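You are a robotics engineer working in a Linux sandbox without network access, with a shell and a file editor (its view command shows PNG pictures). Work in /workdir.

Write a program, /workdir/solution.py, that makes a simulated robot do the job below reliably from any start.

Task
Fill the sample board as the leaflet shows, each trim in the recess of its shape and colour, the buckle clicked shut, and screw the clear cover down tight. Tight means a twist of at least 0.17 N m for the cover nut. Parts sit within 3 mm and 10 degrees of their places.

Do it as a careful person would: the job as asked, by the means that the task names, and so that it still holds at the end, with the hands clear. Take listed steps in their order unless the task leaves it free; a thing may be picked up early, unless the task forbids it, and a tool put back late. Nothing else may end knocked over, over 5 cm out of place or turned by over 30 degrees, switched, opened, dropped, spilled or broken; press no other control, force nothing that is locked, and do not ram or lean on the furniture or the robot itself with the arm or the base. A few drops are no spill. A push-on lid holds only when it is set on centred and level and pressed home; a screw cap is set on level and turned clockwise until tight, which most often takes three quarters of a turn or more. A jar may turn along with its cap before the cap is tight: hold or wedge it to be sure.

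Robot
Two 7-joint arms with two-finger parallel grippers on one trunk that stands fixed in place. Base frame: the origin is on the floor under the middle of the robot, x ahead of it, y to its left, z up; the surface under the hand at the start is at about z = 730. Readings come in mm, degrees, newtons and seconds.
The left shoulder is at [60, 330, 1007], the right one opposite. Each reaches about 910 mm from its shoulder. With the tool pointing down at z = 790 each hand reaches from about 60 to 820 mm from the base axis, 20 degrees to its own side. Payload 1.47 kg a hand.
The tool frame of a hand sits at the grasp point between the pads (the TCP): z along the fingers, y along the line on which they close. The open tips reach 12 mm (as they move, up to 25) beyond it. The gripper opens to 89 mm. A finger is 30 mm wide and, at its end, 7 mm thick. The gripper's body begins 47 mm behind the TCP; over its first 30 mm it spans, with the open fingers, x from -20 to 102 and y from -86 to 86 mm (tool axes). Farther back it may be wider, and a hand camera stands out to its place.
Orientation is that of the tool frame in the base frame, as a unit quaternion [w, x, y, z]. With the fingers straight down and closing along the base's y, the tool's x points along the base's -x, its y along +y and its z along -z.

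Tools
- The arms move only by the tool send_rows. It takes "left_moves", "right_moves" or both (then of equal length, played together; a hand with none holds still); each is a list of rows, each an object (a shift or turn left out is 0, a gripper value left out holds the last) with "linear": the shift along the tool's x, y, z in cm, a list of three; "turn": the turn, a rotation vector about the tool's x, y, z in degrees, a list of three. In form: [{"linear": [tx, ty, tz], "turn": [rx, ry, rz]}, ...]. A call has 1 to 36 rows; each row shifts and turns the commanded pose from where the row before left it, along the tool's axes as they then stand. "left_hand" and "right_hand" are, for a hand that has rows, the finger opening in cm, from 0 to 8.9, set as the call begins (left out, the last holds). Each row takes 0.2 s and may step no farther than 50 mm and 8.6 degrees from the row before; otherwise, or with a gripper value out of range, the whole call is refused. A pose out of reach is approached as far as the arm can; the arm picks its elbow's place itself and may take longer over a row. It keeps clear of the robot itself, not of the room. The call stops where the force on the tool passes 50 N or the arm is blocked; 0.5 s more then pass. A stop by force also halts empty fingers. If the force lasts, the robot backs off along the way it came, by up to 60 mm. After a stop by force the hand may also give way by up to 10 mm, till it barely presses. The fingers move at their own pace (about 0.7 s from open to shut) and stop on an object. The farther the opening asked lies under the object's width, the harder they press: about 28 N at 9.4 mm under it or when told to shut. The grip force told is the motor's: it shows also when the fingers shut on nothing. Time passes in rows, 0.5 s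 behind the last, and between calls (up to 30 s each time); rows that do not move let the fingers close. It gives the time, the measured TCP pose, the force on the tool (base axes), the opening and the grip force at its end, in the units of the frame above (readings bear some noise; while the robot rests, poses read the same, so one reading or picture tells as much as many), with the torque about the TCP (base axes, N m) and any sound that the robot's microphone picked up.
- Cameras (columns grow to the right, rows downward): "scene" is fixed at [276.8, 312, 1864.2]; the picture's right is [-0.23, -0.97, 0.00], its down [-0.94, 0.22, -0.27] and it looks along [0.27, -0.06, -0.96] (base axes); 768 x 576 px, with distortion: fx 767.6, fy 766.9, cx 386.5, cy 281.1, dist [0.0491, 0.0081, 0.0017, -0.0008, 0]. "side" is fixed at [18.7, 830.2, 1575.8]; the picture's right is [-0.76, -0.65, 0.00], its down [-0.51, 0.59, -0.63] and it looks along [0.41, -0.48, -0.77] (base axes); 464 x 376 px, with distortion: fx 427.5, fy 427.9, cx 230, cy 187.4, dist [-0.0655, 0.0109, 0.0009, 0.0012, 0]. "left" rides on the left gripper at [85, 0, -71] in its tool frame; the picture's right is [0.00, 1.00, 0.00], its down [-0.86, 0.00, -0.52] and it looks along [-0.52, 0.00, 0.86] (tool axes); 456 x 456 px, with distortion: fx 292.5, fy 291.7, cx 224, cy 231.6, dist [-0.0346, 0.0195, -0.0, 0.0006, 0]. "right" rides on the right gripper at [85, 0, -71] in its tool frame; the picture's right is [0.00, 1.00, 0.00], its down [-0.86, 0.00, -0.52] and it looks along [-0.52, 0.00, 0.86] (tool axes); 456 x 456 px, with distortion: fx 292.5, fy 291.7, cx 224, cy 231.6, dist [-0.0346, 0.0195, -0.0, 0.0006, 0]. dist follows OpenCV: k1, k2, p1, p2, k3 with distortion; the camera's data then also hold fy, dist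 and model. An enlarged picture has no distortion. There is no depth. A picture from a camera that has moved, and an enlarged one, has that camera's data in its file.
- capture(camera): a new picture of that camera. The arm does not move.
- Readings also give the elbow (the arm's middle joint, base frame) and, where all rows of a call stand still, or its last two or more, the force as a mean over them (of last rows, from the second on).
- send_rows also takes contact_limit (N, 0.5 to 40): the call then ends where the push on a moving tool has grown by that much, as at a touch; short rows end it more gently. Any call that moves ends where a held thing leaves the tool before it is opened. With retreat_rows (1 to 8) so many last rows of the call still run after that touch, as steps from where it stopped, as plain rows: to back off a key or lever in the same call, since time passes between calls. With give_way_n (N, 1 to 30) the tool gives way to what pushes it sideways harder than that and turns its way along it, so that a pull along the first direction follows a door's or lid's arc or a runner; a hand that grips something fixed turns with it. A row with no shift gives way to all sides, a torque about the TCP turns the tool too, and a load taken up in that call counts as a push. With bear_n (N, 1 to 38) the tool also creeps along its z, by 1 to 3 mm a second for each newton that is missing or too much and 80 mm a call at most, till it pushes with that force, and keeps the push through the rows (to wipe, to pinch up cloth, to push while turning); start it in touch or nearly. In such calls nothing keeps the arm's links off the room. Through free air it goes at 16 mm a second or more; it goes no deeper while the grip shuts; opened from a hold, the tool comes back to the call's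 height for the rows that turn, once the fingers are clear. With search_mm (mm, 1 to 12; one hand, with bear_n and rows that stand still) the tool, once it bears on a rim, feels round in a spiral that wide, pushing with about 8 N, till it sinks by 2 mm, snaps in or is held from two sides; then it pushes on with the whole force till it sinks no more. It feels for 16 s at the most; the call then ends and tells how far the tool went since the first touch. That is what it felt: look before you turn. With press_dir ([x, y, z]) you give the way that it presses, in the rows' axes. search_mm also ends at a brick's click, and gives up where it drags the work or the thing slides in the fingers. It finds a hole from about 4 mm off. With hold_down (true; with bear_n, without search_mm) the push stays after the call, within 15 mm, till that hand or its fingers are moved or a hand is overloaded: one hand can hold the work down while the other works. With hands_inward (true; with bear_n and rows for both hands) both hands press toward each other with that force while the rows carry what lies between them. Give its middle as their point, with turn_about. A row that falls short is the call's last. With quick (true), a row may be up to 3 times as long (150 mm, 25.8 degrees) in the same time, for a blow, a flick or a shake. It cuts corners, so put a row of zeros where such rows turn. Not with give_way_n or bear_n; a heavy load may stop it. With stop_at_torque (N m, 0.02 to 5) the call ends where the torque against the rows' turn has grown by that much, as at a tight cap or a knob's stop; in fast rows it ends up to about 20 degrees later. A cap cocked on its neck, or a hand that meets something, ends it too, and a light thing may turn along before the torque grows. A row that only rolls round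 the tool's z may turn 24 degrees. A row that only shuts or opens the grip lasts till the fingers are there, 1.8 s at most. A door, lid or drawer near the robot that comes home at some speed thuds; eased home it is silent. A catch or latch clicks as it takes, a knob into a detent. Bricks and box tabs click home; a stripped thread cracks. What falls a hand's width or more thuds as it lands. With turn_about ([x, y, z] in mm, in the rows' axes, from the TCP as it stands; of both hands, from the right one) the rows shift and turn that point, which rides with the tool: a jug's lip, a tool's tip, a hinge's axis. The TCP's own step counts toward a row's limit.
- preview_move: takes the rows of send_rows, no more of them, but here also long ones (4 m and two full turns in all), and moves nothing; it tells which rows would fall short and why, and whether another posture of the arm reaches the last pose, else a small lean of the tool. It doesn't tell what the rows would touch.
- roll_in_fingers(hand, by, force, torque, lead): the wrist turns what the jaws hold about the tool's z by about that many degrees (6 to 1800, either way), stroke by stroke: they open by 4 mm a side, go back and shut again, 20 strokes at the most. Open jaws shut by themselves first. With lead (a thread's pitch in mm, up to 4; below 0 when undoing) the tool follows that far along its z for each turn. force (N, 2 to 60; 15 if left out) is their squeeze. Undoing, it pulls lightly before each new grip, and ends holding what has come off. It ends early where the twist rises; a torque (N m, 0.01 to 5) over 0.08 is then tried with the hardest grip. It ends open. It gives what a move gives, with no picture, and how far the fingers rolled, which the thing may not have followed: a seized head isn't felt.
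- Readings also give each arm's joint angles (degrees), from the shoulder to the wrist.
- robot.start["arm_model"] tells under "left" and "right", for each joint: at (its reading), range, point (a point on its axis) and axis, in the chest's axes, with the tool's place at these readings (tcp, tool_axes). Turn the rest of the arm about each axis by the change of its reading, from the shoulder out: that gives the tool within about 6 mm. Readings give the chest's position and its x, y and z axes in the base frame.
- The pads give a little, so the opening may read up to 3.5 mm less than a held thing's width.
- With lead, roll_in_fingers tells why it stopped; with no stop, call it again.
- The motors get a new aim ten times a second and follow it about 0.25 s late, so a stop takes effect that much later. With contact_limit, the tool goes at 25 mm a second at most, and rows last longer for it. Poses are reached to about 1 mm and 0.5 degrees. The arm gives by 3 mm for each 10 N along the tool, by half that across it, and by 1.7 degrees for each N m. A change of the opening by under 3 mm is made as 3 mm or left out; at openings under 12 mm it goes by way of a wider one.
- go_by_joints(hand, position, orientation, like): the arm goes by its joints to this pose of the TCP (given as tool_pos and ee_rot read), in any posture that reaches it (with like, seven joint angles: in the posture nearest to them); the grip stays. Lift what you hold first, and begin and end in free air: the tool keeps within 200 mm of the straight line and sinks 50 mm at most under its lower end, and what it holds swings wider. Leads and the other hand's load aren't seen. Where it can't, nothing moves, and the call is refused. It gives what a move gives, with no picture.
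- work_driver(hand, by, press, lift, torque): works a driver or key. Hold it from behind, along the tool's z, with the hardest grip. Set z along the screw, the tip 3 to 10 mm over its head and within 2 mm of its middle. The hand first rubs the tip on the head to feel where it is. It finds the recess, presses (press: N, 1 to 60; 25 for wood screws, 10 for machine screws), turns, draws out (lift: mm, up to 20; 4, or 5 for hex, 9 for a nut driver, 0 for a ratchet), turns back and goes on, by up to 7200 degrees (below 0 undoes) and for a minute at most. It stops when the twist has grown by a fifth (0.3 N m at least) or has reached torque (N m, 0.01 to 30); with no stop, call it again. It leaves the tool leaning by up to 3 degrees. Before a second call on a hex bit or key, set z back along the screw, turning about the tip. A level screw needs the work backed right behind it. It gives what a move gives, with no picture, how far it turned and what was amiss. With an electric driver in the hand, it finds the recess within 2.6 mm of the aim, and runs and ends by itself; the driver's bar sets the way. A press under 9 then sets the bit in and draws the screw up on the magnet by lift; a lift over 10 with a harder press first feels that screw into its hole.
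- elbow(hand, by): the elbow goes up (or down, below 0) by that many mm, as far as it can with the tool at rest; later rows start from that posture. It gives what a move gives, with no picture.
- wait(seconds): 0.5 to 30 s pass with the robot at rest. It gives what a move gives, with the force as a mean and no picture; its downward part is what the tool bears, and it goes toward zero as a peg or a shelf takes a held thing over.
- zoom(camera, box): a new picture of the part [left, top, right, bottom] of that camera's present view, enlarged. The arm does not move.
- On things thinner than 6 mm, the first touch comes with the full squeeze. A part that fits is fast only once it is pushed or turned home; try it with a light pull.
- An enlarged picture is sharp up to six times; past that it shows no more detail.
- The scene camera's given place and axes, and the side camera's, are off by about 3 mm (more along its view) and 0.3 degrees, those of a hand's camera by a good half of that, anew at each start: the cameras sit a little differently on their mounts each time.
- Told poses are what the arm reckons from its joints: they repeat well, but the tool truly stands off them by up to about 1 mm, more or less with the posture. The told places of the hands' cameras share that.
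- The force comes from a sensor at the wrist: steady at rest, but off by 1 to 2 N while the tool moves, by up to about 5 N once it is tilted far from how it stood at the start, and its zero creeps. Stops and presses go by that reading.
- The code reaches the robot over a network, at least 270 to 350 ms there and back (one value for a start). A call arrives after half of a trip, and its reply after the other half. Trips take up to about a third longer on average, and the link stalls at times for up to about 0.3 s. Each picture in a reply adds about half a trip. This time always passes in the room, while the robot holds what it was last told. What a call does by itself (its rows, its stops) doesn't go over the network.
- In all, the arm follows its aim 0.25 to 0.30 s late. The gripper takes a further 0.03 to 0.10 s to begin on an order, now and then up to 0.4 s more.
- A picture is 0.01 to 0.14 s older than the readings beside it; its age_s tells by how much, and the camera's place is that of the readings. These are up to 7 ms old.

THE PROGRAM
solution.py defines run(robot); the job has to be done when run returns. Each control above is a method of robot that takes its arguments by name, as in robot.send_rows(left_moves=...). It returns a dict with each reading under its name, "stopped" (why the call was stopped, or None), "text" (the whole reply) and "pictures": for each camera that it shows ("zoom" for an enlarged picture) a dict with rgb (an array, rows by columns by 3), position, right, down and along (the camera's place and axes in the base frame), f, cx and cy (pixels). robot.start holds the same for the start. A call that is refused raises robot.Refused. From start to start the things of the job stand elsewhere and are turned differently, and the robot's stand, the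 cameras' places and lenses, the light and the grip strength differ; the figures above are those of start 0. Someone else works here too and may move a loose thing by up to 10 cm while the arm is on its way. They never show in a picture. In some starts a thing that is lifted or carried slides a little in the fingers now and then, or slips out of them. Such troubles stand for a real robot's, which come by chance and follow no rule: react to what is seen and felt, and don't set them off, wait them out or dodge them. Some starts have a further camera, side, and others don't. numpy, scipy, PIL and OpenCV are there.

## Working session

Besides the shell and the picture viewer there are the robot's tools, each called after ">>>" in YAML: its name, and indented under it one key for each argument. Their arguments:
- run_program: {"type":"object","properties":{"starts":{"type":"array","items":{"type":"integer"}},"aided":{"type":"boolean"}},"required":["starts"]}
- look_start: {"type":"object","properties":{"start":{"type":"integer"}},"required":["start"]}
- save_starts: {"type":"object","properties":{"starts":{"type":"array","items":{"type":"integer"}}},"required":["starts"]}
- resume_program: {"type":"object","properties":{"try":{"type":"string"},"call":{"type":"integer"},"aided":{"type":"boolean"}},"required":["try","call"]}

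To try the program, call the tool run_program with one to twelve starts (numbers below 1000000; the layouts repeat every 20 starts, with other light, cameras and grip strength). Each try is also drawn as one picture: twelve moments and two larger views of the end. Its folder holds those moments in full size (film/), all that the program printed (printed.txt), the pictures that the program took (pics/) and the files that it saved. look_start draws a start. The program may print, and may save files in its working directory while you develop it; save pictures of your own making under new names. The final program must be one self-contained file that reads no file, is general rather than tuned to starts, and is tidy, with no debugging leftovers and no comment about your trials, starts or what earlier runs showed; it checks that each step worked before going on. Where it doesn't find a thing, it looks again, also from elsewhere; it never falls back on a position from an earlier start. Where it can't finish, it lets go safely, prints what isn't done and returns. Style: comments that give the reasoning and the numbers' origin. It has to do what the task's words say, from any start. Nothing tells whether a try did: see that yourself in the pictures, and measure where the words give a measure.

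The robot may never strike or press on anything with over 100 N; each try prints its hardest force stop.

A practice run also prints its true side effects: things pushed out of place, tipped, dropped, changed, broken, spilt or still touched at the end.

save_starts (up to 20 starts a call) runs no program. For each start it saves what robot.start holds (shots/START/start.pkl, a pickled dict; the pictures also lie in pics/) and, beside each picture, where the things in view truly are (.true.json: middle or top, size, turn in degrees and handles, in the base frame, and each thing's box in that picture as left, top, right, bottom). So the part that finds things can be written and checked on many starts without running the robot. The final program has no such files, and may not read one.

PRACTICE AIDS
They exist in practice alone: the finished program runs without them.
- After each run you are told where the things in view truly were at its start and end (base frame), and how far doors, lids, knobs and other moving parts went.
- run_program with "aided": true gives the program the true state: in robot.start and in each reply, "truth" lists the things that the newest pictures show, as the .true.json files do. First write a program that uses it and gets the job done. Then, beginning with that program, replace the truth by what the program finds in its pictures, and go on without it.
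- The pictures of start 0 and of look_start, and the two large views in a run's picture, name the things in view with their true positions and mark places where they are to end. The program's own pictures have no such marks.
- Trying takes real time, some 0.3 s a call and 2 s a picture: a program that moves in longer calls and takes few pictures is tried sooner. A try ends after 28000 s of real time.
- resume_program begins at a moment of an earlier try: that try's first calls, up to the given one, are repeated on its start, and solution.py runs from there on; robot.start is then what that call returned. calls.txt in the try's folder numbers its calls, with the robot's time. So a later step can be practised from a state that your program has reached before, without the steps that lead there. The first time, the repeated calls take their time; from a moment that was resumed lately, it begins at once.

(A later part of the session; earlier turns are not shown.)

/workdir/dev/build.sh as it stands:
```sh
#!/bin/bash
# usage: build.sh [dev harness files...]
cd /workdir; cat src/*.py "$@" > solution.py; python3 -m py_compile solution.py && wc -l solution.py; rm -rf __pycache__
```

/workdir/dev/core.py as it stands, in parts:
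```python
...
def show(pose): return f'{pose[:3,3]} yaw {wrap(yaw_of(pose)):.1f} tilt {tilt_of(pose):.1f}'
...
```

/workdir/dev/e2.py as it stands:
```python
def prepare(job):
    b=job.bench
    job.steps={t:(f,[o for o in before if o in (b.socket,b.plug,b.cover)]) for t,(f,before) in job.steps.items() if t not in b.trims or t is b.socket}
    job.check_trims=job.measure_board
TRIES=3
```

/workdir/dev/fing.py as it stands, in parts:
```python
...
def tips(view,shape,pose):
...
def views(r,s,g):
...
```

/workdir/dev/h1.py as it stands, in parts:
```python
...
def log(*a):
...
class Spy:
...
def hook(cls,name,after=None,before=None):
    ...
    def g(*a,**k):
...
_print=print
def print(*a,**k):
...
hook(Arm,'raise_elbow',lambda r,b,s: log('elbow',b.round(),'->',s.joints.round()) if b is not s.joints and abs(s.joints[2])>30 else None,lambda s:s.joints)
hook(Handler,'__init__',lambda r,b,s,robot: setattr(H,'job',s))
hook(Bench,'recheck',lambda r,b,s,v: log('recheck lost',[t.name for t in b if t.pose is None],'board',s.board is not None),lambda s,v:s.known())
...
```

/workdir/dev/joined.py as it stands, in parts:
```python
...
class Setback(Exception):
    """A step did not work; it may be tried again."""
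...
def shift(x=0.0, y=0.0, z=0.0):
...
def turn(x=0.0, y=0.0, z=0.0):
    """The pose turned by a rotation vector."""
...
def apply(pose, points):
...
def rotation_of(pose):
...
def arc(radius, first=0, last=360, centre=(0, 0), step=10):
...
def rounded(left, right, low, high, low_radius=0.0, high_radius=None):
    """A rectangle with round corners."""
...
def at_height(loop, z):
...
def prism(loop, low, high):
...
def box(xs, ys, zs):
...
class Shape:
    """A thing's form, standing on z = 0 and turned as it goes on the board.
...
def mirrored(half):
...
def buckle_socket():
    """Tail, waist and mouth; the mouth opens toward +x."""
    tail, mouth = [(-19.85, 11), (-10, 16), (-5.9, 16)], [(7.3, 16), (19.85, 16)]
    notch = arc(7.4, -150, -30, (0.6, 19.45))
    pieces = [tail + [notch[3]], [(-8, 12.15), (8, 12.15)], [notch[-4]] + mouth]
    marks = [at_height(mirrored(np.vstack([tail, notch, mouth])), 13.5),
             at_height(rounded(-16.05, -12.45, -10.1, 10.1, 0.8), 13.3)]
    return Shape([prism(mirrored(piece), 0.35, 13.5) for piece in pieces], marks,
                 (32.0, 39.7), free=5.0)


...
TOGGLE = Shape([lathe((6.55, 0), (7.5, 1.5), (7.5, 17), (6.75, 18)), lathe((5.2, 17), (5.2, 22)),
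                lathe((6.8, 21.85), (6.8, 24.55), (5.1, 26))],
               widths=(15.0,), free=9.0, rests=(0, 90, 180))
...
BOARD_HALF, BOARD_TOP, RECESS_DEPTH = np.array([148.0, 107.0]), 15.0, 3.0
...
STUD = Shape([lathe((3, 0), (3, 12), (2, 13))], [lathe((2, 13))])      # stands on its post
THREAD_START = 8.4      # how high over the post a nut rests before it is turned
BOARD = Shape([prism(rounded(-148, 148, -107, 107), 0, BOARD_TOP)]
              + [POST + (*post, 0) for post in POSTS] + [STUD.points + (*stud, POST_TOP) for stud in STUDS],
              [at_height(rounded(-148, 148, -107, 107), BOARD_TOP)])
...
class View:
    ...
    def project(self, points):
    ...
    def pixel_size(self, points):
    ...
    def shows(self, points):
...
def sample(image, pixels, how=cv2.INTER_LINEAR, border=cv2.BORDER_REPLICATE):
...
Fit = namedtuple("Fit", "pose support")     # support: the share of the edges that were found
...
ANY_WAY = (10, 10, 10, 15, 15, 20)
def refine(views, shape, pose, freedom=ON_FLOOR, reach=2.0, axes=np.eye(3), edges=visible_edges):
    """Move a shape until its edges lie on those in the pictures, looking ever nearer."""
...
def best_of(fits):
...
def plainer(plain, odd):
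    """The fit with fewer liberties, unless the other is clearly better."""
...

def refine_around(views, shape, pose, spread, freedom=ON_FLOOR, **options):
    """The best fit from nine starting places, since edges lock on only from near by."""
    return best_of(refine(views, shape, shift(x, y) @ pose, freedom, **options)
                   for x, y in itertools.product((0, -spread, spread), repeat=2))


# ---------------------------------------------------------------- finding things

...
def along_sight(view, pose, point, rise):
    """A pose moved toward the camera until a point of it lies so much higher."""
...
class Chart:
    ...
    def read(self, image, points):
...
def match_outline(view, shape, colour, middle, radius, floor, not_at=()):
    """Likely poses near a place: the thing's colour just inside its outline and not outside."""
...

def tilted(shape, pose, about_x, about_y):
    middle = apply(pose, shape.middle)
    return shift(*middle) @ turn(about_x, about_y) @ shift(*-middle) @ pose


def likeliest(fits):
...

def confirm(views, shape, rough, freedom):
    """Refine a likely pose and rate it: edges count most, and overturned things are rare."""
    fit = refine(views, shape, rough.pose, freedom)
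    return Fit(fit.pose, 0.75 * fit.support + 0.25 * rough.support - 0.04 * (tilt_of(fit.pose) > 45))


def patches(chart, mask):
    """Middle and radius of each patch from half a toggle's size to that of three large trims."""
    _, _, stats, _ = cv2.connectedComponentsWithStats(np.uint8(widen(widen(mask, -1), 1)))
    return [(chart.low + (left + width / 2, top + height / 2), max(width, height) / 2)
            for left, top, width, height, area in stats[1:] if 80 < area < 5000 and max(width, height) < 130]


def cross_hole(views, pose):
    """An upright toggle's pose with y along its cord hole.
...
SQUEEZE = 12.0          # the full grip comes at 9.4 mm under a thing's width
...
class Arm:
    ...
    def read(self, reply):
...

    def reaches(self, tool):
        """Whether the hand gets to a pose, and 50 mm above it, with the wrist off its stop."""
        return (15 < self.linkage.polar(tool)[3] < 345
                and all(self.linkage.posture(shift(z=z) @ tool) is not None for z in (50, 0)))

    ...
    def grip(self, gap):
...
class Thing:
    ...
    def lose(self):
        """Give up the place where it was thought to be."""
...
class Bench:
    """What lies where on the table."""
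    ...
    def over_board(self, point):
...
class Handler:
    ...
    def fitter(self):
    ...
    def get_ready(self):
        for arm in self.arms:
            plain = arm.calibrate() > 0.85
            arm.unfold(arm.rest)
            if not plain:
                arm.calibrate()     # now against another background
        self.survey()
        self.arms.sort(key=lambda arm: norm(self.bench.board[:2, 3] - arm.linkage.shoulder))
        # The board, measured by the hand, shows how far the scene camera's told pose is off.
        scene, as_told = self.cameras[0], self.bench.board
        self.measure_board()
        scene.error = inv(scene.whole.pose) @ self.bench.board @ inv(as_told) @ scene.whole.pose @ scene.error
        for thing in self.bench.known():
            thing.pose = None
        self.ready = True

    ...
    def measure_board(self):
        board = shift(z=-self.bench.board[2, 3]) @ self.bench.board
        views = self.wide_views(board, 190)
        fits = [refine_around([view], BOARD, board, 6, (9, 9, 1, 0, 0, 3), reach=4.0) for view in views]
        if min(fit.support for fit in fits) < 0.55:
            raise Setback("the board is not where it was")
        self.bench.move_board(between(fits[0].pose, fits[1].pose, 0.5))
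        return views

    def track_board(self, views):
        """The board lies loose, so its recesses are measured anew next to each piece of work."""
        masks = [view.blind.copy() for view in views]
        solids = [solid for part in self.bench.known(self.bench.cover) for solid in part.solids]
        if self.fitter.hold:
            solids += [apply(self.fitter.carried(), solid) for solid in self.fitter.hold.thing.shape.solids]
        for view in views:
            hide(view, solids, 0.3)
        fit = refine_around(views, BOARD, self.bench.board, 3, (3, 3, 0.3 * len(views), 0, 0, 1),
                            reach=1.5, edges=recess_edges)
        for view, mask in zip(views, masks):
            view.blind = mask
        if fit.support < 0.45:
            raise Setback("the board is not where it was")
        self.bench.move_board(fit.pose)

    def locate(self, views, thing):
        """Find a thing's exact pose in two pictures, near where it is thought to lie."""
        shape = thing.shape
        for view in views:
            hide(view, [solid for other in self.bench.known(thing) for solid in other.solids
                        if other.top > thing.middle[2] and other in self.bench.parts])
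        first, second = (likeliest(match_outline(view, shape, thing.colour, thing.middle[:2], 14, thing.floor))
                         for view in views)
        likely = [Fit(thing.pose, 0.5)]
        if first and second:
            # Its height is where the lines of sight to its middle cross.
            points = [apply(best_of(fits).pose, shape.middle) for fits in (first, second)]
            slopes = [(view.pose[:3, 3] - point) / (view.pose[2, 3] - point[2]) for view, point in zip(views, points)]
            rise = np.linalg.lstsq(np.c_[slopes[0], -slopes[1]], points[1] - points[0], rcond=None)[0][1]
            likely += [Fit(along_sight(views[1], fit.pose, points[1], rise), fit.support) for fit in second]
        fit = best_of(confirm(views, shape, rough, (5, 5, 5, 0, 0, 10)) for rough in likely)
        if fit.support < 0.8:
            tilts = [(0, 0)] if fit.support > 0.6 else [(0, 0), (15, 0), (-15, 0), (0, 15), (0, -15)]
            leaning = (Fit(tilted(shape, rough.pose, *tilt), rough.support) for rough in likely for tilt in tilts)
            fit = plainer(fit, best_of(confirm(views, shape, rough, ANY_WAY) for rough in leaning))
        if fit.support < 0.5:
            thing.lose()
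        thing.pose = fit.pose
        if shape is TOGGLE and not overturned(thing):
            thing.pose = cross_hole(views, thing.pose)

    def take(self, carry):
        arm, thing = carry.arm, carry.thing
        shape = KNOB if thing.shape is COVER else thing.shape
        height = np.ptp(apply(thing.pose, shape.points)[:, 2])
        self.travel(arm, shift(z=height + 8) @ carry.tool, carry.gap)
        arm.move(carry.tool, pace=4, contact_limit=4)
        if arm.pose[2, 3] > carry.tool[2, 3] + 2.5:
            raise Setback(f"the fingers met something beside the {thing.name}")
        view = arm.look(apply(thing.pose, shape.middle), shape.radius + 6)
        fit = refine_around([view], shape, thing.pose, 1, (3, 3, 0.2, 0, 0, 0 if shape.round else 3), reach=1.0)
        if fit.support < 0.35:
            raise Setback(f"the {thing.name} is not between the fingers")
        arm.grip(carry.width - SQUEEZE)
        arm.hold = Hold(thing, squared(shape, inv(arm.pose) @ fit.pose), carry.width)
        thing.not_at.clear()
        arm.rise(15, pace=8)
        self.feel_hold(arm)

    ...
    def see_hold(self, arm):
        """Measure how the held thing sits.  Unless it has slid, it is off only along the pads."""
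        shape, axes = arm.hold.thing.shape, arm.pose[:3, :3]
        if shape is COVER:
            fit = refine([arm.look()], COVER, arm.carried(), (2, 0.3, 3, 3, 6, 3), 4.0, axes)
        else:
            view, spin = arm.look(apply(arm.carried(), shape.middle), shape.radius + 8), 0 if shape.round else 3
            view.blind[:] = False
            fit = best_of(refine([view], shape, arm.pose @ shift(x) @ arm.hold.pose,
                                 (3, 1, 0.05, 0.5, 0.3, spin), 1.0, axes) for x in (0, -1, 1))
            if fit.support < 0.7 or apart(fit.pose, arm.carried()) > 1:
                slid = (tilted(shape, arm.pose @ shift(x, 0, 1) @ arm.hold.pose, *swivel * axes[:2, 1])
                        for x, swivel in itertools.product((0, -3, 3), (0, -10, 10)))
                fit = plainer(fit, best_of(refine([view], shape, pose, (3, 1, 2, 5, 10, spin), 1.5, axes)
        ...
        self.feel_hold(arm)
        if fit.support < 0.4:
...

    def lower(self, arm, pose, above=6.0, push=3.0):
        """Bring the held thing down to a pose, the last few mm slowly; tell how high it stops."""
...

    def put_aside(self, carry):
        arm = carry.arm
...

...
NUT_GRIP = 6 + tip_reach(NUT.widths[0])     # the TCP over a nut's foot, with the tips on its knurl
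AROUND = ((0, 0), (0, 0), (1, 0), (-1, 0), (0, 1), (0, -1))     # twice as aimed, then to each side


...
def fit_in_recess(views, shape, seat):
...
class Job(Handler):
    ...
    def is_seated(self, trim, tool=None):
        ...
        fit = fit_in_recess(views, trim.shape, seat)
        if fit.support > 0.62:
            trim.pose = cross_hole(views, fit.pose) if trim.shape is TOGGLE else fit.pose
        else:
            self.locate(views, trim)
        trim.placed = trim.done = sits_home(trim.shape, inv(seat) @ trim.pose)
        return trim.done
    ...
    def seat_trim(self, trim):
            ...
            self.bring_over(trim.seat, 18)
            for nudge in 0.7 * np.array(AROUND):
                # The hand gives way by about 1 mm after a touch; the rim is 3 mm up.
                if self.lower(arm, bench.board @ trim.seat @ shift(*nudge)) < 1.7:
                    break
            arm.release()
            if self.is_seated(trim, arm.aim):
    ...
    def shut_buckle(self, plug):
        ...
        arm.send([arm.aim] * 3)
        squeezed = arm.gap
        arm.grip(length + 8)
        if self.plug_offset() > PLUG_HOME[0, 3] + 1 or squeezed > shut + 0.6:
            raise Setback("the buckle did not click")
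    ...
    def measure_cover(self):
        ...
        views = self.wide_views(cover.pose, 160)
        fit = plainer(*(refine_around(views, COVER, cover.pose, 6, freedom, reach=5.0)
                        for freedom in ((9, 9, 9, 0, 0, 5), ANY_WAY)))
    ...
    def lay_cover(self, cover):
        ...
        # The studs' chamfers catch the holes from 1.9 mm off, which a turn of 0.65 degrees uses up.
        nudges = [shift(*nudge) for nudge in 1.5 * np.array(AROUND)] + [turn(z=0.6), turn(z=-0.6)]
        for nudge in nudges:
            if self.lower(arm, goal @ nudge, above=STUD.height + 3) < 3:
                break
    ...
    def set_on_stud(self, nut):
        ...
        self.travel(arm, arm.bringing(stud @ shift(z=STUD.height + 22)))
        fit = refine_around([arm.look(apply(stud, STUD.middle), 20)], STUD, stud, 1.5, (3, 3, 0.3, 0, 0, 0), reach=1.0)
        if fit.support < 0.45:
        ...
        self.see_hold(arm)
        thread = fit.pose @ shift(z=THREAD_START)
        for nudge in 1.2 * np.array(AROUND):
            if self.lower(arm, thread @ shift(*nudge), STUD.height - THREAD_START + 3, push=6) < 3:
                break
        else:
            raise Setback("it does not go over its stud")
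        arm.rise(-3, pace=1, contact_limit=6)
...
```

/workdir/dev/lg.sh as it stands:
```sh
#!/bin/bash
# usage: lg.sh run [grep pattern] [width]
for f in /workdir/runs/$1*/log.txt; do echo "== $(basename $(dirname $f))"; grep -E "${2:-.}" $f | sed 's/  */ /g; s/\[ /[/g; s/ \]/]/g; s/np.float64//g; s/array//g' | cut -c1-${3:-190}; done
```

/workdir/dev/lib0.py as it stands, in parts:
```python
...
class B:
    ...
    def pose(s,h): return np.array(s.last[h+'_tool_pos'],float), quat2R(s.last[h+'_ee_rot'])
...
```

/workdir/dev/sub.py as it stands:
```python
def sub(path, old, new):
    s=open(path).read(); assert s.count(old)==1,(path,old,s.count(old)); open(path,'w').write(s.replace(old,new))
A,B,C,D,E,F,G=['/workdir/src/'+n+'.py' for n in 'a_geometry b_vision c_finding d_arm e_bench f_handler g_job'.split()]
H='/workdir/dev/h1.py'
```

```bash
cd /workdir && python3 - <<'E'
exec(open('/workdir/dev/sub.py').read())
sub(A,'''    marks = [at_height(mirrored(np.vstack([tail, notch, mouth])), 13.5),
             at_height(rounded(-16.05, -12.45, -10.1, 10.1, 0.8), 13.3)]
    return Shape([prism(mirrored(piece), 0.35, 13.5) for piece in pieces], marks,
                 (32.0, 39.7), free=5.0)
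''','''    slot = at_height(rounded(-16.15, -12.45, -10.1, 10.1, 0.8), 13.1)
    return Shape([prism(mirrored(piece), 0.1, 13.3) for piece in pieces], [slot], (32.0, 40.0), free=5.0)
''')
sub(A,"[(-19.85, 11), (-10, 16), (-5.9, 16)], [(7.3, 16), (19.85, 16)]","[(-19.95, 11), (-10, 16), (-5.9, 16)], [(7.3, 16), (19.85, 16)]")
s=open(F).read()
a=s.index("        first, second = (likeliest(match_outline"); b=s.index("        if fit.support < 0.5:\n            thing.lose()")
s=s[:a]+'''        fit = find_nearby(views, shape, thing.colour, thing.pose)
'''+s[b:]
open(F,'w').write(s)
sub(C,'''def patches(chart''','''def find_nearby(views, shape, colour, pose):
    """A thing's pose within 14 mm of a guess: level as expected, else at another height, else aslant."""
    def try_all(likely, freedom):
        return best_of(confirm(views, shape, rough, freedom) for rough in likely)

    def raised(rough, rise):
        return Fit(along_sight(views[-1], rough.pose, apply(rough.pose, shape.middle), rise), rough.support)

    middle, floor, flat = apply(pose, shape.middle), apply(pose, shape.points)[:, 2].min(), (5, 5, 5, 0, 0, 10)
    likely = likeliest(match_outline(views[-1], shape, colour, middle[:2], 14, floor)) + [Fit(pose, 0.5)]
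    fit = try_all(likely, flat)
    for rises in ((-3, 3, -6, 6), (-9, 9, -12, 12, -15, 15, -18, 18)):
        if fit.support < 0.72:
            fit = best_of([fit, try_all((raised(rough, rise) for rough in likely for rise in rises), flat)])
    if fit.support < 0.8:
        fit = plainer(fit, try_all(likely + [fit], ANY_WAY))
    if fit.support < 0.65:
        aslant = (Fit(tilted(shape, rough.pose, *tilt), rough.support) for rough in likely + [fit]
                  for tilt in arc(20, 0, 300, step=60))
        fit = plainer(fit, try_all(aslant, ANY_WAY))
    return fit


def patches(chart''')
sub(F,'''        self.measure_board()
        scene.error''','''        self.fitter.true_up(self.measure_board(), self.bench.board)
        scene.error''')
sub(D,'''    def reaches(self''','''    def true_up(self, views, board):
        """The fingers fix the lines of sight only at their tips.  Tilt the camera about these
        until two opposite views, the second from where the hand stands, agree on the board."""
        for _ in range(3):
            first, second = (refine([view], BOARD, board, (9, 9, 1, 0, 0, 3)).pose for view in views)
            x, y, _ = np.degrees((first - second)[:3, 3] @ self.pose[:3, :3] / 2 / views[1].pose[2, 3])
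            from_tips = shift(z=-8) @ self.mount @ self.camera.error
            change = inv(from_tips) @ turn(-y, x) @ from_tips
            self.camera.error = self.camera.error @ change
            for view in views:
                view.pose = view.pose @ change

    def reaches(self''')
sub(F,'''    def put_aside(self''','''    def ease_in(self, pose, step, slack, **how):
        """Lower the held thing into its place, and a step aside if it lands on the rim.

        The jaws centre it, so it is likeliest off along the pads.
        """
        for nudge in ((0, 0), (-1, 0), (1, 0), (0, 0), (0, 1), (0, -1), (-2, 0), (2, 0)):
            if self.lower(self.fitter, shift(*self.fitter.aim[:2, :2] @ nudge * step) @ pose, **how) < slack:
                return True
        return False

    def put_aside(self''')
sub(G,"AROUND = ((0, 0), (0, 0), (1, 0), (-1, 0), (0, 1), (0, -1))     # twice as aimed, then to each side\n","")
sub(G,'''            for nudge in 0.7 * np.array(AROUND):
                # The hand gives way by about 1 mm after a touch; the rim is 3 mm up.
                if self.lower(arm, bench.board @ trim.seat @ shift(*nudge)) < 1.7:
                    break
''','''            # The hand gives way by about 1 mm after a touch; the rim is 3 mm up.
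            self.ease_in(bench.board @ trim.seat, step=0.6, slack=1.7)
''')
sub(G,'''        nudges = [shift(*nudge) for nudge in 1.5 * np.array(AROUND)] + [turn(z=0.6), turn(z=-0.6)]
        for nudge in nudges:
''','''        for nudge in (shift(), shift(), turn(z=0.6), turn(z=-0.6), shift(1.5), shift(-1.5), shift(y=1.5), shift(y=-1.5)):
''')
sub(G,'''        thread = fit.pose @ shift(z=THREAD_START)
        for nudge in 1.2 * np.array(AROUND):
            if self.lower(arm, thread @ shift(*nudge), STUD.height - THREAD_START + 3, push=6) < 3:
                break
        else:
''','''        if not self.ease_in(fit.pose @ shift(z=THREAD_START), step=1.0, slack=3, above=8, push=6):
''')
sub(H,"hook(Handler,'__init__'","hook(Arm,'true_up',lambda r,b,s,*a: log('true up',rotation_of(inv(b)@s.camera.error)),lambda s,*a:s.camera.error)\nhook(Handler,'__init__'")
E
cat > dev/d9.py <<'E'
exec(open('/workdir/dev/core.py').read())
b=Bench(); T={t.name:t for t in b.parts}
for r,n,name in (('021',17,'buckle plug'),('021',21,'buckle plug'),('021',25,'buckle plug'),('021',10,'buckle socket'),('020',80,'38 mm ladder buckle'),('020',84,'38 mm ladder buckle'),('020',62,'25 mm strap ring'),('020',117,'buckle socket')):
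    V=[view(r,k) for k in (n-1,n)]; t=time.time(); f=find_nearby(V,T[name].shape,T[name].colour,V[0].d['poses'][name]); print(name,show(f.pose),round(f.support,2),round(time.time()-t,1))
print('empty recesses')
for n,name in ((18,'green rope lock'),(25,'yellow rope lock'),(32,'red rope lock'),(39,'white rope lock'),(53,'25 mm strap ring'),(67,'20 mm strap ring'),(74,'38 mm ladder buckle'),(101,'20 mm ladder buckle'),(101,'38 mm ladder buckle'),(129,'purple toggle'),(143,'orange toggle')):
    V=[view('020',k) for k in (n-1,n)]; t=T[name]; seat=V[0].d['board']@t.seat; f=fit_in_recess(V,t.shape,seat); g=find_nearby(V,t.shape,t.colour,seat); print(name,[round(v.shows(apply(seat,t.shape.points)).mean(),1) for v in V],show(inv(seat)@f.pose),round(f.support,2),'|',show(inv(seat)@g.pose),round(g.support,2))
E
python3 dev/d9.py | sed 's/np.float64//g'
```

```text
buckle plug [634.41 -68.92  11.  ] yaw -88.8 tilt 1.3 0.76 3.9
buckle plug [634.55 -72.44  10.96] yaw -88.6 tilt 0.0 0.52 3.7
buckle plug [630.74 -72.65  10.73] yaw -88.7 tilt 0.0 0.54 3.7
buckle socket [395.32 -77.44  -0.8 ] yaw -78.8 tilt 0.0 0.77 0.4
38 mm ladder buckle [526.11 301.56  15.97] yaw -93.3 tilt 9.4 0.78 3.4
38 mm ladder buckle [526.82 333.49  13.8 ] yaw -90.8 tilt 0.0 0.41 4.7
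25 mm strap ring [527.6  237.23  12.54] yaw -90.5 tilt 7.0 0.86 0.4
buckle socket [459.06 256.8   12.81] yaw -89.4 tilt 6.0 0.83 1.7
empty recesses
green rope lock [(0.6), (0.6)] [-1.05 -0.99 -1.44] yaw 1.0 tilt 25.0 0.39 | [-2.82 -0.23 -1.66] yaw 0.5 tilt 0.0 0.45
yellow rope lock [(0.5), (0.6)] [-1.24 -1.04 -0.34] yaw 2.7 tilt 24.0 0.4 | [-1.72 -0.05 -1.04] yaw 0.2 tilt 0.0 0.37
red rope lock [(0.5), (0.6)] [-1.03 -0.76 -1.67] yaw 1.5 tilt 21.8 0.41 | [-1.5  -0.04 -1.3 ] yaw -0.5 tilt 0.0 0.41
white rope lock [(0.5), (0.6)] [-1.15  0.42  1.76] yaw -3.4 tilt 8.5 0.26 | [-1.61 -0.31 -1.52] yaw 0.0 tilt 0.0 0.34
25 mm strap ring [(0.6), (0.6)] [ 1.09 -0.13 -2.51] yaw -2.8 tilt 5.8 0.44 | [ 1.2  -0.85 -3.41] yaw -0.0 tilt 0.0 0.44
20 mm strap ring [(1.0), (1.0)] [-0.2  -0.08 -2.77] yaw 1.7 tilt 7.5 0.44 | [ 0.01  0.65 -1.39] yaw 0.0 tilt 0.0 0.48
38 mm ladder buckle [(0.5), (0.5)] [-0.25 -0.47  0.39] yaw 0.5 tilt 16.8 0.46 | [ 2.51 -3.34 -4.75] yaw -89.9 tilt 0.0 0.47
20 mm ladder buckle [(1.0), (1.0)] [-0.19 -1.1  -2.1 ] yaw -2.1 tilt 11.5 0.41 | [ 1.18  0.05 -8.39] yaw 0.3 tilt 0.0 0.54
38 mm ladder buckle [(1.0), (0.6)] [-2.46 -0.48 -0.74] yaw -0.1 tilt 6.0 0.4 | [-0.55 -0.09 -0.98] yaw -0.8 tilt 8.6 0.5
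purple toggle [(1.0), (1.0)] [-0.07  0.38 -2.46] yaw -0.3 tilt 9.6 0.21 | [ 3.14 -1.44 -7.27] yaw -18.3 tilt 18.1 0.57
orange toggle [(1.0), (1.0)] [-0.21  0.43 -1.18] yaw -0.2 tilt 8.7 0.22 | [ 1.71 -0.81 -3.33] yaw 1.6 tilt 18.2 0.53
```

```bash
cd /workdir && python3 - <<'E'
exec(open('/workdir/dev/sub.py').read())
s=open(C).read()
a=s.index("def refine_around("); b=s.index("# ---------------------------------------------------------------- finding things")
s=s[:a]+'''def scan(views, shape, pose, spread, rises=(0,), edges=visible_edges):
    """Shift a shape to where its edges meet most contrast: sideways, and toward the last camera."""
    sight, steps = views[-1].pose[:3, 3] - apply(pose, shape.middle), np.linspace(-spread, spread, 9)
    offsets = (box(steps, steps, (0,))[:, None] + np.outer(rises, sight / sight[2])).reshape(-1, 3)
    scores = np.zeros(len(offsets))
    for view in views:
        points, normals = edges(view, shape, pose)
        shown = np.flatnonzero(view.shows(apply(pose, points)))
        shown = shown[::len(shown) // 100 + 1]
        if len(shown):
            points = apply(pose, points[shown])
            pixels = view.project(points + offsets[:, None])
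            across = normals[shown] * np.maximum(spread / 5 / view.pixel_size(points), 1)[:, None]
            one, other = sample(view.smooth, pixels + across), sample(view.smooth, pixels - across)
            scores += np.minimum(abs(one - other).sum(2) / ((one + other).sum(2) + 80), 0.1).mean(1)
    return Fit(shift(*offsets[scores.argmax()]) @ pose, scores.max())


def refine_around(views, shape, pose, spread, freedom, reach, edges=visible_edges):
    """Edges lock on only from near by, so the fit is also begun where a scan suggests."""
    return best_of(refine(views, shape, start, freedom, reach, edges=edges)
                   for start in (pose, scan(views, shape, pose, spread, edges=edges).pose))


'''+s[b:]
a=s.index("def find_nearby("); b=s.index("def patches(chart")
s=s[:a]+'''def find_nearby(views, shape, colour, pose):
    """A thing's pose within 14 mm of a guess and 20 mm of its height: level, or else aslant."""
    def placed(rough, *swings):
        scans = (scan(views, shape, swung(shape, rough.pose, *swing), 3, range(-20, 21, 2)) for swing in swings)
        return Fit(best_of(scans).pose, rough.support)

    middle, floor = apply(pose, shape.middle), apply(pose, shape.points)[:, 2].min()
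    outlines = likeliest(match_outline(views[-1], shape, colour, middle[:2], 14, floor)) + [Fit(pose, 0.5)]
    likely = [placed(rough, *box((0,), (0,), (0, -3.3, 3.3))) for rough in outlines]
    fit = best_of(confirm(views, shape, rough, (3, 3, 3, 0, 0, 5), 1.0) for rough in likely)
    if fit.support < 0.8:
        fit = plainer(fit, best_of(confirm(views, shape, rough, ANY_WAY) for rough in likely))
    if fit.support < 0.65:
        aslant = (placed(rough, tilt) for rough in outlines for tilt in arc(18, 0, 300, step=60))
        fit = plainer(fit, best_of(confirm(views, shape, rough, ANY_WAY) for rough in aslant))
    return fit


'''+s[b:]
s=s.replace('''def tilted(shape, pose, about_x, about_y):
    middle = apply(pose, shape.middle)
    return shift(*middle) @ turn(about_x, about_y) @''','''def swung(shape, pose, *swing):
    """A thing's pose after a turn about its middle."""
    middle = apply(pose, shape.middle)
    return shift(*middle) @ turn(*swing) @''')
s=s.replace("def confirm(views, shape, rough, freedom):","def confirm(views, shape, rough, freedom, reach=2.0):").replace("refine(views, shape, rough.pose, freedom)","refine(views, shape, rough.pose, freedom, reach)")
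open(C,'w').write(s)
sub(F,"tilted(shape, arm.pose @ shift(x, 0, 1) @ arm.hold.pose, *swivel * axes[:2, 1])","swung(shape, arm.pose @ shift(x, 0, 1) @ arm.hold.pose, *swivel * axes[:, 1])")
sub(F,"BOARD, board, 6, (9, 9, 1, 0, 0, 3), reach=4.0)","BOARD, board, 12, (9, 9, 1, 0, 0, 3), 3.0)")
sub(F,'''BOARD, self.bench.board, 3, (3, 3, 0.3 * len(views), 0, 0, 1),
                            reach=1.5, edges=recess_edges)''','''BOARD, self.bench.board, 5, (3, 3, 0.3, 0, 0, 1), 1.5, recess_edges)''')
sub(F,"thing.pose, 1, (3, 3, 0.2, 0, 0, 0 if shape.round else 3), reach=1.0)","thing.pose, 2, (3, 3, 0.2, 0, 0, 0 if shape.round else 3), 1.0)")
sub(G,"cover.pose, 6, freedom, reach=5.0)","cover.pose, 10, freedom, 3.0)")
sub(G,"stud, 1.5, (3, 3, 0.3, 0, 0, 0), reach=1.0)","stud, 4, (3, 3, 0.3, 0, 0, 0), 1.0)")
sub(F,'''        if fit.support < 0.5:
            thing.lose()
''','''        # The picture on a recess's floor may pass for a thing, but for one that is sunk in the board.
        lowest = BOARD_TOP - RECESS_DEPTH if self.bench.over_board(fit.pose[:3, 3]) else 0
        if fit.support < 0.52 or apply(fit.pose, shape.points)[:, 2].min() < lowest - 3:
            thing.lose()
''')
sub(F,'''            raise Setback(f"the {thing.name} is not between the fingers")
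        arm.grip(carry.width - SQUEEZE)
''','''            thing.lose()
        arm.grip(carry.width - SQUEEZE)
        if arm.gap < carry.width - 4:
            thing.lose()
''')
sub(G,'''        if fit.support > 0.62:
            trim.pose = cross_hole(views, fit.pose) if trim.shape is TOGGLE else fit.pose
        else:
            self.locate(views, trim)
''','''        if fit.support < 0.58:      # an empty recess has under half of its trim's edges
            self.locate(views, trim)
            return False
        trim.pose = cross_hole(views, fit.pose) if trim.shape is TOGGLE else fit.pose
''')
E
python3 dev/d9.py | sed 's/np.float64//g'
```

```text
buckle plug [634.47 -68.96  10.89] yaw -88.6 tilt 0.0 0.74 1.1
buckle plug [634.45 -68.74  10.97] yaw -88.7 tilt 0.0 0.76 0.7
buckle plug [630.64 -68.9   10.59] yaw -88.7 tilt 0.0 0.76 0.7
buckle socket [395.32 -77.44  -0.8 ] yaw -78.8 tilt 0.0 0.78 0.7
38 mm ladder buckle [526.11 301.56  15.97] yaw -93.3 tilt 9.4 0.78 1.2
38 mm ladder buckle [526.93 332.37  11.27] yaw -90.3 tilt 12.2 0.46 3.9
25 mm strap ring [527.6  237.23  12.54] yaw -90.5 tilt 7.0 0.86 0.7
buckle socket [459.06 256.8   12.81] yaw -89.4 tilt 6.0 0.83 0.7
empty recesses
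green rope lock [(0.6), (0.6)] [-1.05 -0.99 -1.44] yaw 1.0 tilt 25.0 0.39 | [-2.81 -0.24 -1.67] yaw 0.7 tilt 0.0 0.45
yellow rope lock [(0.5), (0.6)] [-1.24 -1.04 -0.34] yaw 2.7 tilt 24.0 0.4 | [-2.87 -0.07 -0.85] yaw 1.2 tilt 0.0 0.45
red rope lock [(0.5), (0.6)] [-1.03 -0.76 -1.67] yaw 1.5 tilt 21.8 0.41 | [-2.58 -0.07 -1.21] yaw 0.9 tilt 0.0 0.45
white rope lock [(0.5), (0.6)] [-1.15  0.42  1.76] yaw -3.4 tilt 8.5 0.26 | [-2.89 -0.27 -0.99] yaw 0.4 tilt 0.0 0.36
25 mm strap ring [(0.6), (0.6)] [ 1.09 -0.13 -2.51] yaw -2.8 tilt 5.8 0.44 | [ 1.2  -0.86 -3.41] yaw -0.0 tilt 0.0 0.44
20 mm strap ring [(1.0), (1.0)] [-0.2  -0.08 -2.77] yaw 1.7 tilt 7.5 0.44 | [-0.33 -0.24 -2.2 ] yaw -0.1 tilt 7.4 0.5
38 mm ladder buckle [(0.5), (0.5)] [-0.25 -0.47  0.39] yaw 0.5 tilt 16.8 0.46 | [ 0.85  0.18 -4.39] yaw 0.1 tilt 0.0 0.52
20 mm ladder buckle [(1.0), (1.0)] [-0.19 -1.1  -2.1 ] yaw -2.1 tilt 11.5 0.41 | [ 1.21  0.05 -8.48] yaw 0.3 tilt 0.0 0.54
38 mm ladder buckle [(1.0), (0.6)] [-2.46 -0.48 -0.74] yaw -0.1 tilt 6.0 0.4 | [-0.42  0.3  -4.21] yaw -0.4 tilt 1.9 0.49
purple toggle [(1.0), (1.0)] [-0.07  0.38 -2.46] yaw -0.3 tilt 9.6 0.21 | [ 2.05 -1.14 -3.08] yaw -4.4 tilt 18.6 0.55
orange toggle [(1.0), (1.0)] [-0.21  0.43 -1.18] yaw -0.2 tilt 8.7 0.22 | [ 1.71 -0.82 -3.3 ] yaw -6.2 tilt 18.3 0.53
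```

```bash
cd /workdir && cat >> dev/h1.py <<'E'
    _print(' '*3000)
E
dev/build.sh dev/h1.py dev/e2.py
```

```text
1988 solution.py
```

>>> run_program:
  starts: [0]
  aided: true

```text
start 0: the program ran to its end; ended at 691 s after 362 calls; force stops 0; side effects: none; picture: runs/022_start0/film.png
truly, at the start (base frame, mm): sample rope lock middle [346.0, 138.0, 736.0], turned -75.0 degrees; sample rope lock middle [406.0, 9.0, 736.0], turned 149.0 degrees; sample rope lock middle [334.0, 34.0, 736.0], turned -130.0 degrees; sample rope lock middle [524.0, -184.0, 736.0], turned 56.0 degrees; sample rope lock middle [738.0, 49.0, 736.0], turned 119.0 degrees; narrow ladder buckle middle [508.0, -7.0, 753.0], turned -88.0 degrees; medium ladder buckle middle [510.0, -67.0, 753.0], turned -88.0 degrees; wide ladder buckle middle [506.0, 68.0, 753.0], turned -88.0 degrees; narrow strap ring middle [571.0, 79.0, 752.0], turned -88.0 degrees; medium strap ring middle [575.0, -66.0, 752.0], turned -88.0 degrees; wide strap ring middle [573.0, 9.0, 752.0], turned -88.0 degrees; barrel toggle middle [443.0, -93.0, 743.0], turned -92.0 degrees; barrel toggle middle [312.0, 226.0, 743.0], turned 136.0 degrees; barrel toggle middle [367.0, -145.0, 743.0], turned 98.0 degrees; buckle socket middle [396.0, -77.0, 737.0], turned 11.0 degrees; board cover middle [539.0, 604.0, 743.0], turned 3.0 degrees
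truly, at the end (base frame, mm): sample rope lock middle [346.0, 138.0, 736.0], turned -75.0 degrees; sample rope lock middle [406.0, 9.0, 736.0], turned 149.0 degrees; sample rope lock middle [334.0, 34.0, 736.0], turned -130.0 degrees; sample rope lock middle [524.0, -184.0, 736.0], turned 56.0 degrees; sample rope lock middle [738.0, 49.0, 736.0], turned 119.0 degrees; narrow ladder buckle middle [508.0, -7.0, 753.0], turned -88.0 degrees; medium ladder buckle middle [510.0, -67.0, 753.0], turned -88.0 degrees; wide ladder buckle middle [506.0, 68.0, 753.0], turned -88.0 degrees; narrow strap ring middle [571.0, 79.0, 752.0], turned -88.0 degrees; medium strap ring middle [575.0, -66.0, 752.0], turned -88.0 degrees; wide strap ring middle [573.0, 9.0, 752.0], turned -88.0 degrees; barrel toggle middle [443.0, -93.0, 743.0], turned -92.0 degrees; barrel toggle middle [312.0, 226.0, 743.0], turned 136.0 degrees; barrel toggle middle [367.0, -145.0, 743.0], turned 98.0 degrees; buckle socket middle [457.0, 257.0, 749.0], turned 0.0 degrees; board cover middle [516.0, 300.0, 783.0], turned 90.0 degrees
```

```bash
cd /workdir && dev/lg.sh 022
```

```text
== 022_start0
 2 0 cal left 0.99 [1.5 0.94 -5.78]
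 5 7 cal right 1.0 [-0.55 -0.69 0.09]
 15 13 recheck lost [] board False
 15 13 survey [520.68 301.47 2.77] yaw -90.1 tilt 0.0 missing [] sup [0.81, 0.8, 0.73, 0.68] view 5
 25 50 board [514.82 298.75 -0.1] yaw -90.1 tilt 0.0 sup [0.97, 0.97] view 7
 25 50 true up [-0.21 0. 0.]
 35 59 recheck lost [] board True
 35 59 survey [514.82 298.75 -0.1] yaw -90.1 tilt 0.0 missing [] sup [0.8, 0.8, 0.72, 0.68] view 8
 40 94 locate buckle socket [395.22 -77.39 -0.53] yaw -78.9 tilt 0.0 moved [-0.62 -0.37 -0.43] truth err [-0.78 -0.39 -0.88] 0 tilt 90 sup [0.11, 0.18, 0.78, 0.78] view 10
 45 103 take buckle socket left polar [-51. 528. 28. 242. -0. 0.] gap 52 40.1 28.1 N held [0.45 0.05 28.82] to [456.74 256.87 11.9] yaw -90.1 tilt 0.0 sup [0.85] view 11
 47 107 track [0.25 0.62 0.07] 0.01 sup [0.91] view 12
 48 107 hold [-0.72 -0.08 0.] [0.1 -0.15 0.21] truth err [-0.8 -0.4 -1.04] -0 tilt 90 sup [0.86] view 13
 50 112 lower [-0.04 0.85 2.61] 0.1 F [0.1 0.3 0.1]
 53 116 lower [-0.24 0.41 -0.39] 0.1 F [-0.4 0.3 0.1]
 58 124 track [-0.29 -0.27 -0.11] -0.01 sup [0.94] view 15
 58 124 SEATED buckle socket [-0.35 0.58 -0.15] yaw -0.1 tilt 1.6 truth err [-0.64 -0.61 -0.64] -0 tilt 90 sup [0.72] view 15
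 62 134 locate buckle plug [634.28 -68.97 10.95] yaw -88.7 tilt 0.0 moved [2.66 -2.34 -8.05] sup [0.18, 0.19, 0.77, 0.77] view 17
 67 142 take buckle plug left polar [-36. 711. 37. 307. -0. -0.] gap 44 31.9 28.2 N held [20.01 0. 26.34] to [456.61 211.42 14.86] yaw -90.1 tilt 0.0 sup [0.89] view 18
 69 146 track [-0.27 0.79 0.58] 0.14 sup [0.95] view 19
 70 146 hold [-0.28 0.01 -0.] [0.21 0.14 0.21] sup [0.83] view 20
 72 152 lower [0.25 0.02 -1.04] -0.2 F [-0.2 0.1 0.5]
 77 166 pushed [18.5 -0.5 30.06] [0.1 -0.1 0.2] None
 82 173 track [0.17 -1.18 -0.18] -0.17 sup [0.81] view 22
 82 173 plug offset 18.44 gap before (31.9, 27.9, ([-0.2, 0.1, 0.5])) [17.67 0.53 2.43] yaw 0.3 tilt 1.4 sup [0.7, 0.77] view 22
 86 182 !! heard: snap
 93 191 track [0.2 0.12 0.17] 0.01 sup [0.8] view 24
 93 191 plug offset 15.91 gap before (59.3, 27.9, ([-0.3, 0.3, 2.4])) [16.29 0.27 2.71] yaw 0.5 tilt 0.6 sup [0.72, 0.7] view 24
 97 201 track [-0.17 0.85 -0.52] 0.01 sup [0.81] view 26
 97 201 SEATED buckle socket [1.38 0.06 -0.32] yaw 0.7 tilt 2.1 truth err [-0.52 -0.35 -0.77] 1 tilt 90 sup [0.79] view 26
 97 201 DONE shut_buckle buckle plug
 107 213 board [515.05 298.82 0.05] yaw -90.1 tilt 0.0 sup [0.95, 0.97] view 28
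 114 230 elbow [20. 34. -59. 103. 33. 63. 68.] -> [-2. 23. -32. 104. 14. 57. 80.]
 118 230 cover [539.72 603.59 -0.02] yaw 2.8 tilt 0.0 rel [-304.82 24.05 -0.07] yaw 92.9 tilt 0.0 sup [0.77, 0.78] view 30
 123 243 take cover left polar [30. 552. 32. 153. -0. -0.] gap 40 23.9 27.8 N held [0.25 -0. 32.7] to [515.05 298.82 41.05] yaw -90.1 tilt 0.0 sup [0.7] view 31
 128 248 hold [-0.01 -0.05 0.08] [0.12 -0.35 0.2] sup [] view 32
 130 257 lower [-0.66 0.14 -0.03] 0.1 F [-0.3 0.2 -1.8]
 142 270 cover [515.94 298.57 40.91] yaw -90.1 tilt 0.2 rel [0.24 0.89 40.86] yaw 0.0 tilt 0.2 sup [0.86, 0.87] view 34
 142 270 DONE lay_cover cover
 146 281 locate far cover nut [322.75 380.97 0.42] yaw 1.4 tilt 0.0 moved [-0.81 0.08 0.42] sup [0.13, 0.2, 0.78, 0.81] view 36
 151 291 take far cover nut left polar [11. 268. 29. 20. 0. -0.] gap 34 22.0 27.6 N held [0.24 0. 28.91] to [610.77 161.62 44.05] yaw -90.1 tilt 0.0 sup [0.88] view 37
 155 302 hold [0.03 0.05 -0.01] [0.01 -0.34 -0.] sup [0.76, 0.88] view 39
 157 308 lower [-0.3 0.1 0.52] 0.2 F [-0.1 0.1 0.8]
 159 312 on stud [-0.14 1.42 5.95] sup [] view 39
 166 320 nut [-0.09 1.28 6.26] 335 preload -0.02 21.7 sup [0.81] view 41
 169 327 turn (300, 20, 0.08) False 300 (21.7, 27.9, ([-0.2, -2.4, 0.4]))
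 175 336 nut [0.24 0.95 5.17] 335 preload 0.0 21.7 sup [0.8] view 43
 178 344 turn (300, 20, 0.08) False 300 (21.3, 27.7, ([-0.8, -2.1, 2.6]))
 184 353 nut [-0.26 0.85 4.42] 335 preload -0.01 21.3 sup [0.81] view 45
 187 361 turn (300, 20, 0.08) False 300 (21.3, 28.2, ([0.6, 0.3, 1.1]))
 193 370 nut [-0.05 0.9 3.68] 335 preload 0.0 21.3 sup [0.82] view 47
 195 379 turn (300, 20, 0.08) False 300 (21.3, 28.0, ([0.5, -0.2, -0.1]))
 201 388 nut [0.52 1.39 2.88] 335 preload 0.0 21.3 sup [0.81] view 49
 203 395 turn (300, 20, 0.08) False 300 (21.3, 28.2, ([-0.5, -3.2, 0.4]))
 209 404 nut [0.46 1.2 1.72] 335 preload -0.01 21.3 sup [0.81] view 51
 211 410 turn (300, 20, 0.08) False 300 (21.3, 28.5, ([0.4, -2.5, 0.1]))
 217 419 nut [0.4 1.53 1.19] 335 preload 0.0 21.3 sup [0.84] view 53
 219 425 turn (300, 20, 0.08) False 300 (21.3, 27.8, ([0.9, -2.9, 0.3]))
 225 434 nut [0.55 1.31 0.31] 335 preload -0.01 21.3 sup [0.81] view 55
 227 438 turn (300, 20, 0.08) True 66 (21.3, 28.3, ([0.6, -0.1, 0.]))
 233 444 nut [0.53 1.58 0.06] 335 preload 0.03 21.7 sup [0.83] view 57
 235 453 turn (80, 4, 0.3) False 80 (21.3, 27.7, ([0.1, 0. , 0.4]))
 241 459 nut [0.44 1.52 -0.04] 335 preload 0.03 21.7 sup [0.82] view 59
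 243 465 turn (60, 2, (0.16)) True 25 (21.7, 28.8, ([0.2, 1.2, 0.8]))
 243 465 DONE screw_down far cover nut
 248 478 locate near cover nut [370.32 275.62 -0.51] yaw 0.4 tilt 2.3 moved [-0.63 0.64 -0.51] sup [0.13, 0.19, 0.72, 0.79] view 61
 253 492 take near cover nut left polar [-10. 315. 28. 25. 0. -0.] gap 34 22.0 27.3 N held [-0.7 0. 28.26] to [419.33 436.01 44.05] yaw -90.1 tilt 0.0 sup [0.65] view 62
 257 501 hold [0.71 -0. -0.72] [0.25 -2.78 -0.] sup [0.75, 0.6, 0.94] view 64
 259 507 lower [0.06 -0. 0.5] -0.1 F [-1.2 0.8 0.8]
 261 510 on stud [-0.45 0.6 5.92] sup [] view 64
 268 519 nut [-0.64 0.43 6.25] 335 preload -0.01 21.7 sup [0.8] view 66
 271 526 turn (300, 20, 0.08) False 300 (21.7, 28.0, ([0.5, 0.5, 0.8]))
 277 534 nut [-0.47 0.39 4.97] 335 preload 0.01 21.7 sup [0.77] view 68
 280 542 turn (300, 20, 0.08) False 300 (21.7, 27.9, ([-0.5, 0.4, 3.1]))
 286 551 nut [-0.75 0.17 4.39] 335 preload 0.0 21.7 sup [0.78] view 70
 289 557 turn (300, 20, 0.08) False 300 (21.7, 28.3, ([0.6, 0.6, 0.8]))
 295 566 nut [-0.59 0.38 3.5] 335 preload 0.0 21.7 sup [0.78] view 72
 297 575 turn (300, 20, 0.08) False 300 (21.7, 27.3, ([1.1, 0. , -2.]))
 303 584 nut [-0.89 -0.04 2.9] 335 preload 0.02 21.7 sup [0.81] view 74
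 305 591 turn (300, 20, 0.08) False 300 (21.7, 28.0, ([0.7, -0.4, -1.7]))
 311 600 nut [-1.41 -0.2 1.98] 335 preload 0.01 21.7 sup [0.81] view 76
 313 608 turn (300, 20, 0.08) False 300 (21.7, 28.2, ([0.9, -0.3, -1.6]))
 319 617 nut [-1.3 -0.47 1.03] 335 preload -0.01 21.7 sup [0.78] view 78
 321 621 turn (300, 20, 0.08) True 130 (21.7, 28.2, ([-0.3, 0.5, 0.7]))
 327 628 nut [-1.3 -0.21 0.71] 335 preload -0.01 21.7 sup [0.79] view 80
 329 634 turn (80, 4, 0.3) False 80 (21.7, 27.5, ([-0.1, 0.8, 0.2]))
 335 641 nut [-1.26 -0.23 0.34] 335 preload 0.01 21.7 sup [0.77] view 82
 337 649 turn (60, 2, (0.18)) False 60 (21.7, 27.8, ([-0.1, 0.3, 0.7]))
 343 656 nut [-1.29 -0.12 0.23] 335 preload 0.0 21.3 sup [0.78] view 84
 345 660 turn (300, 20, 0.08) True 78 (21.3, 27.7, ([0.4, 0.6, 0.7]))
 351 667 nut [-1.35 0.11 0.17] 335 preload -0.05 22.0 sup [0.82] view 86
 353 675 turn (80, 4, 0.3) False 80 (22.0, 28.4, ([-0.3, 0.5, 0.4]))
 359 682 nut [-1.19 0.18 0.11] 335 preload -0.04 21.3 sup [0.8] view 88
 361 684 turn (60, 2, (0.23)) True 3 (21.7, 28.1, ([-0.3, 0.4, 0.8]))
 361 684 DONE screw_down near cover nut
 362 690 !! PRINT The board is filled and its cover is tight.
 362 690 real 759 {'zoom': 98, 'go_by_joints': 5, 'send_rows': 591, 'elbow': 1} cpu 62
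```

```bash
cd /workdir && python3 - <<'E'
exec(open('/workdir/dev/sub.py').read())
sub(G,'''        squeezed = arm.gap
''','')
sub(G," + 1 or squeezed > shut + 0.6:"," + 1:    # unless they catch, the prongs push it out again")
E
cat > dev/e3.py <<'E'
def prepare(job):
    b=job.bench
    job.steps={t:job.steps[t] for t in (b.socket,b.plug)}
TRIES=3
E
dev/build.sh dev/h1.py dev/e3.py
```

```text
1986 solution.py
```

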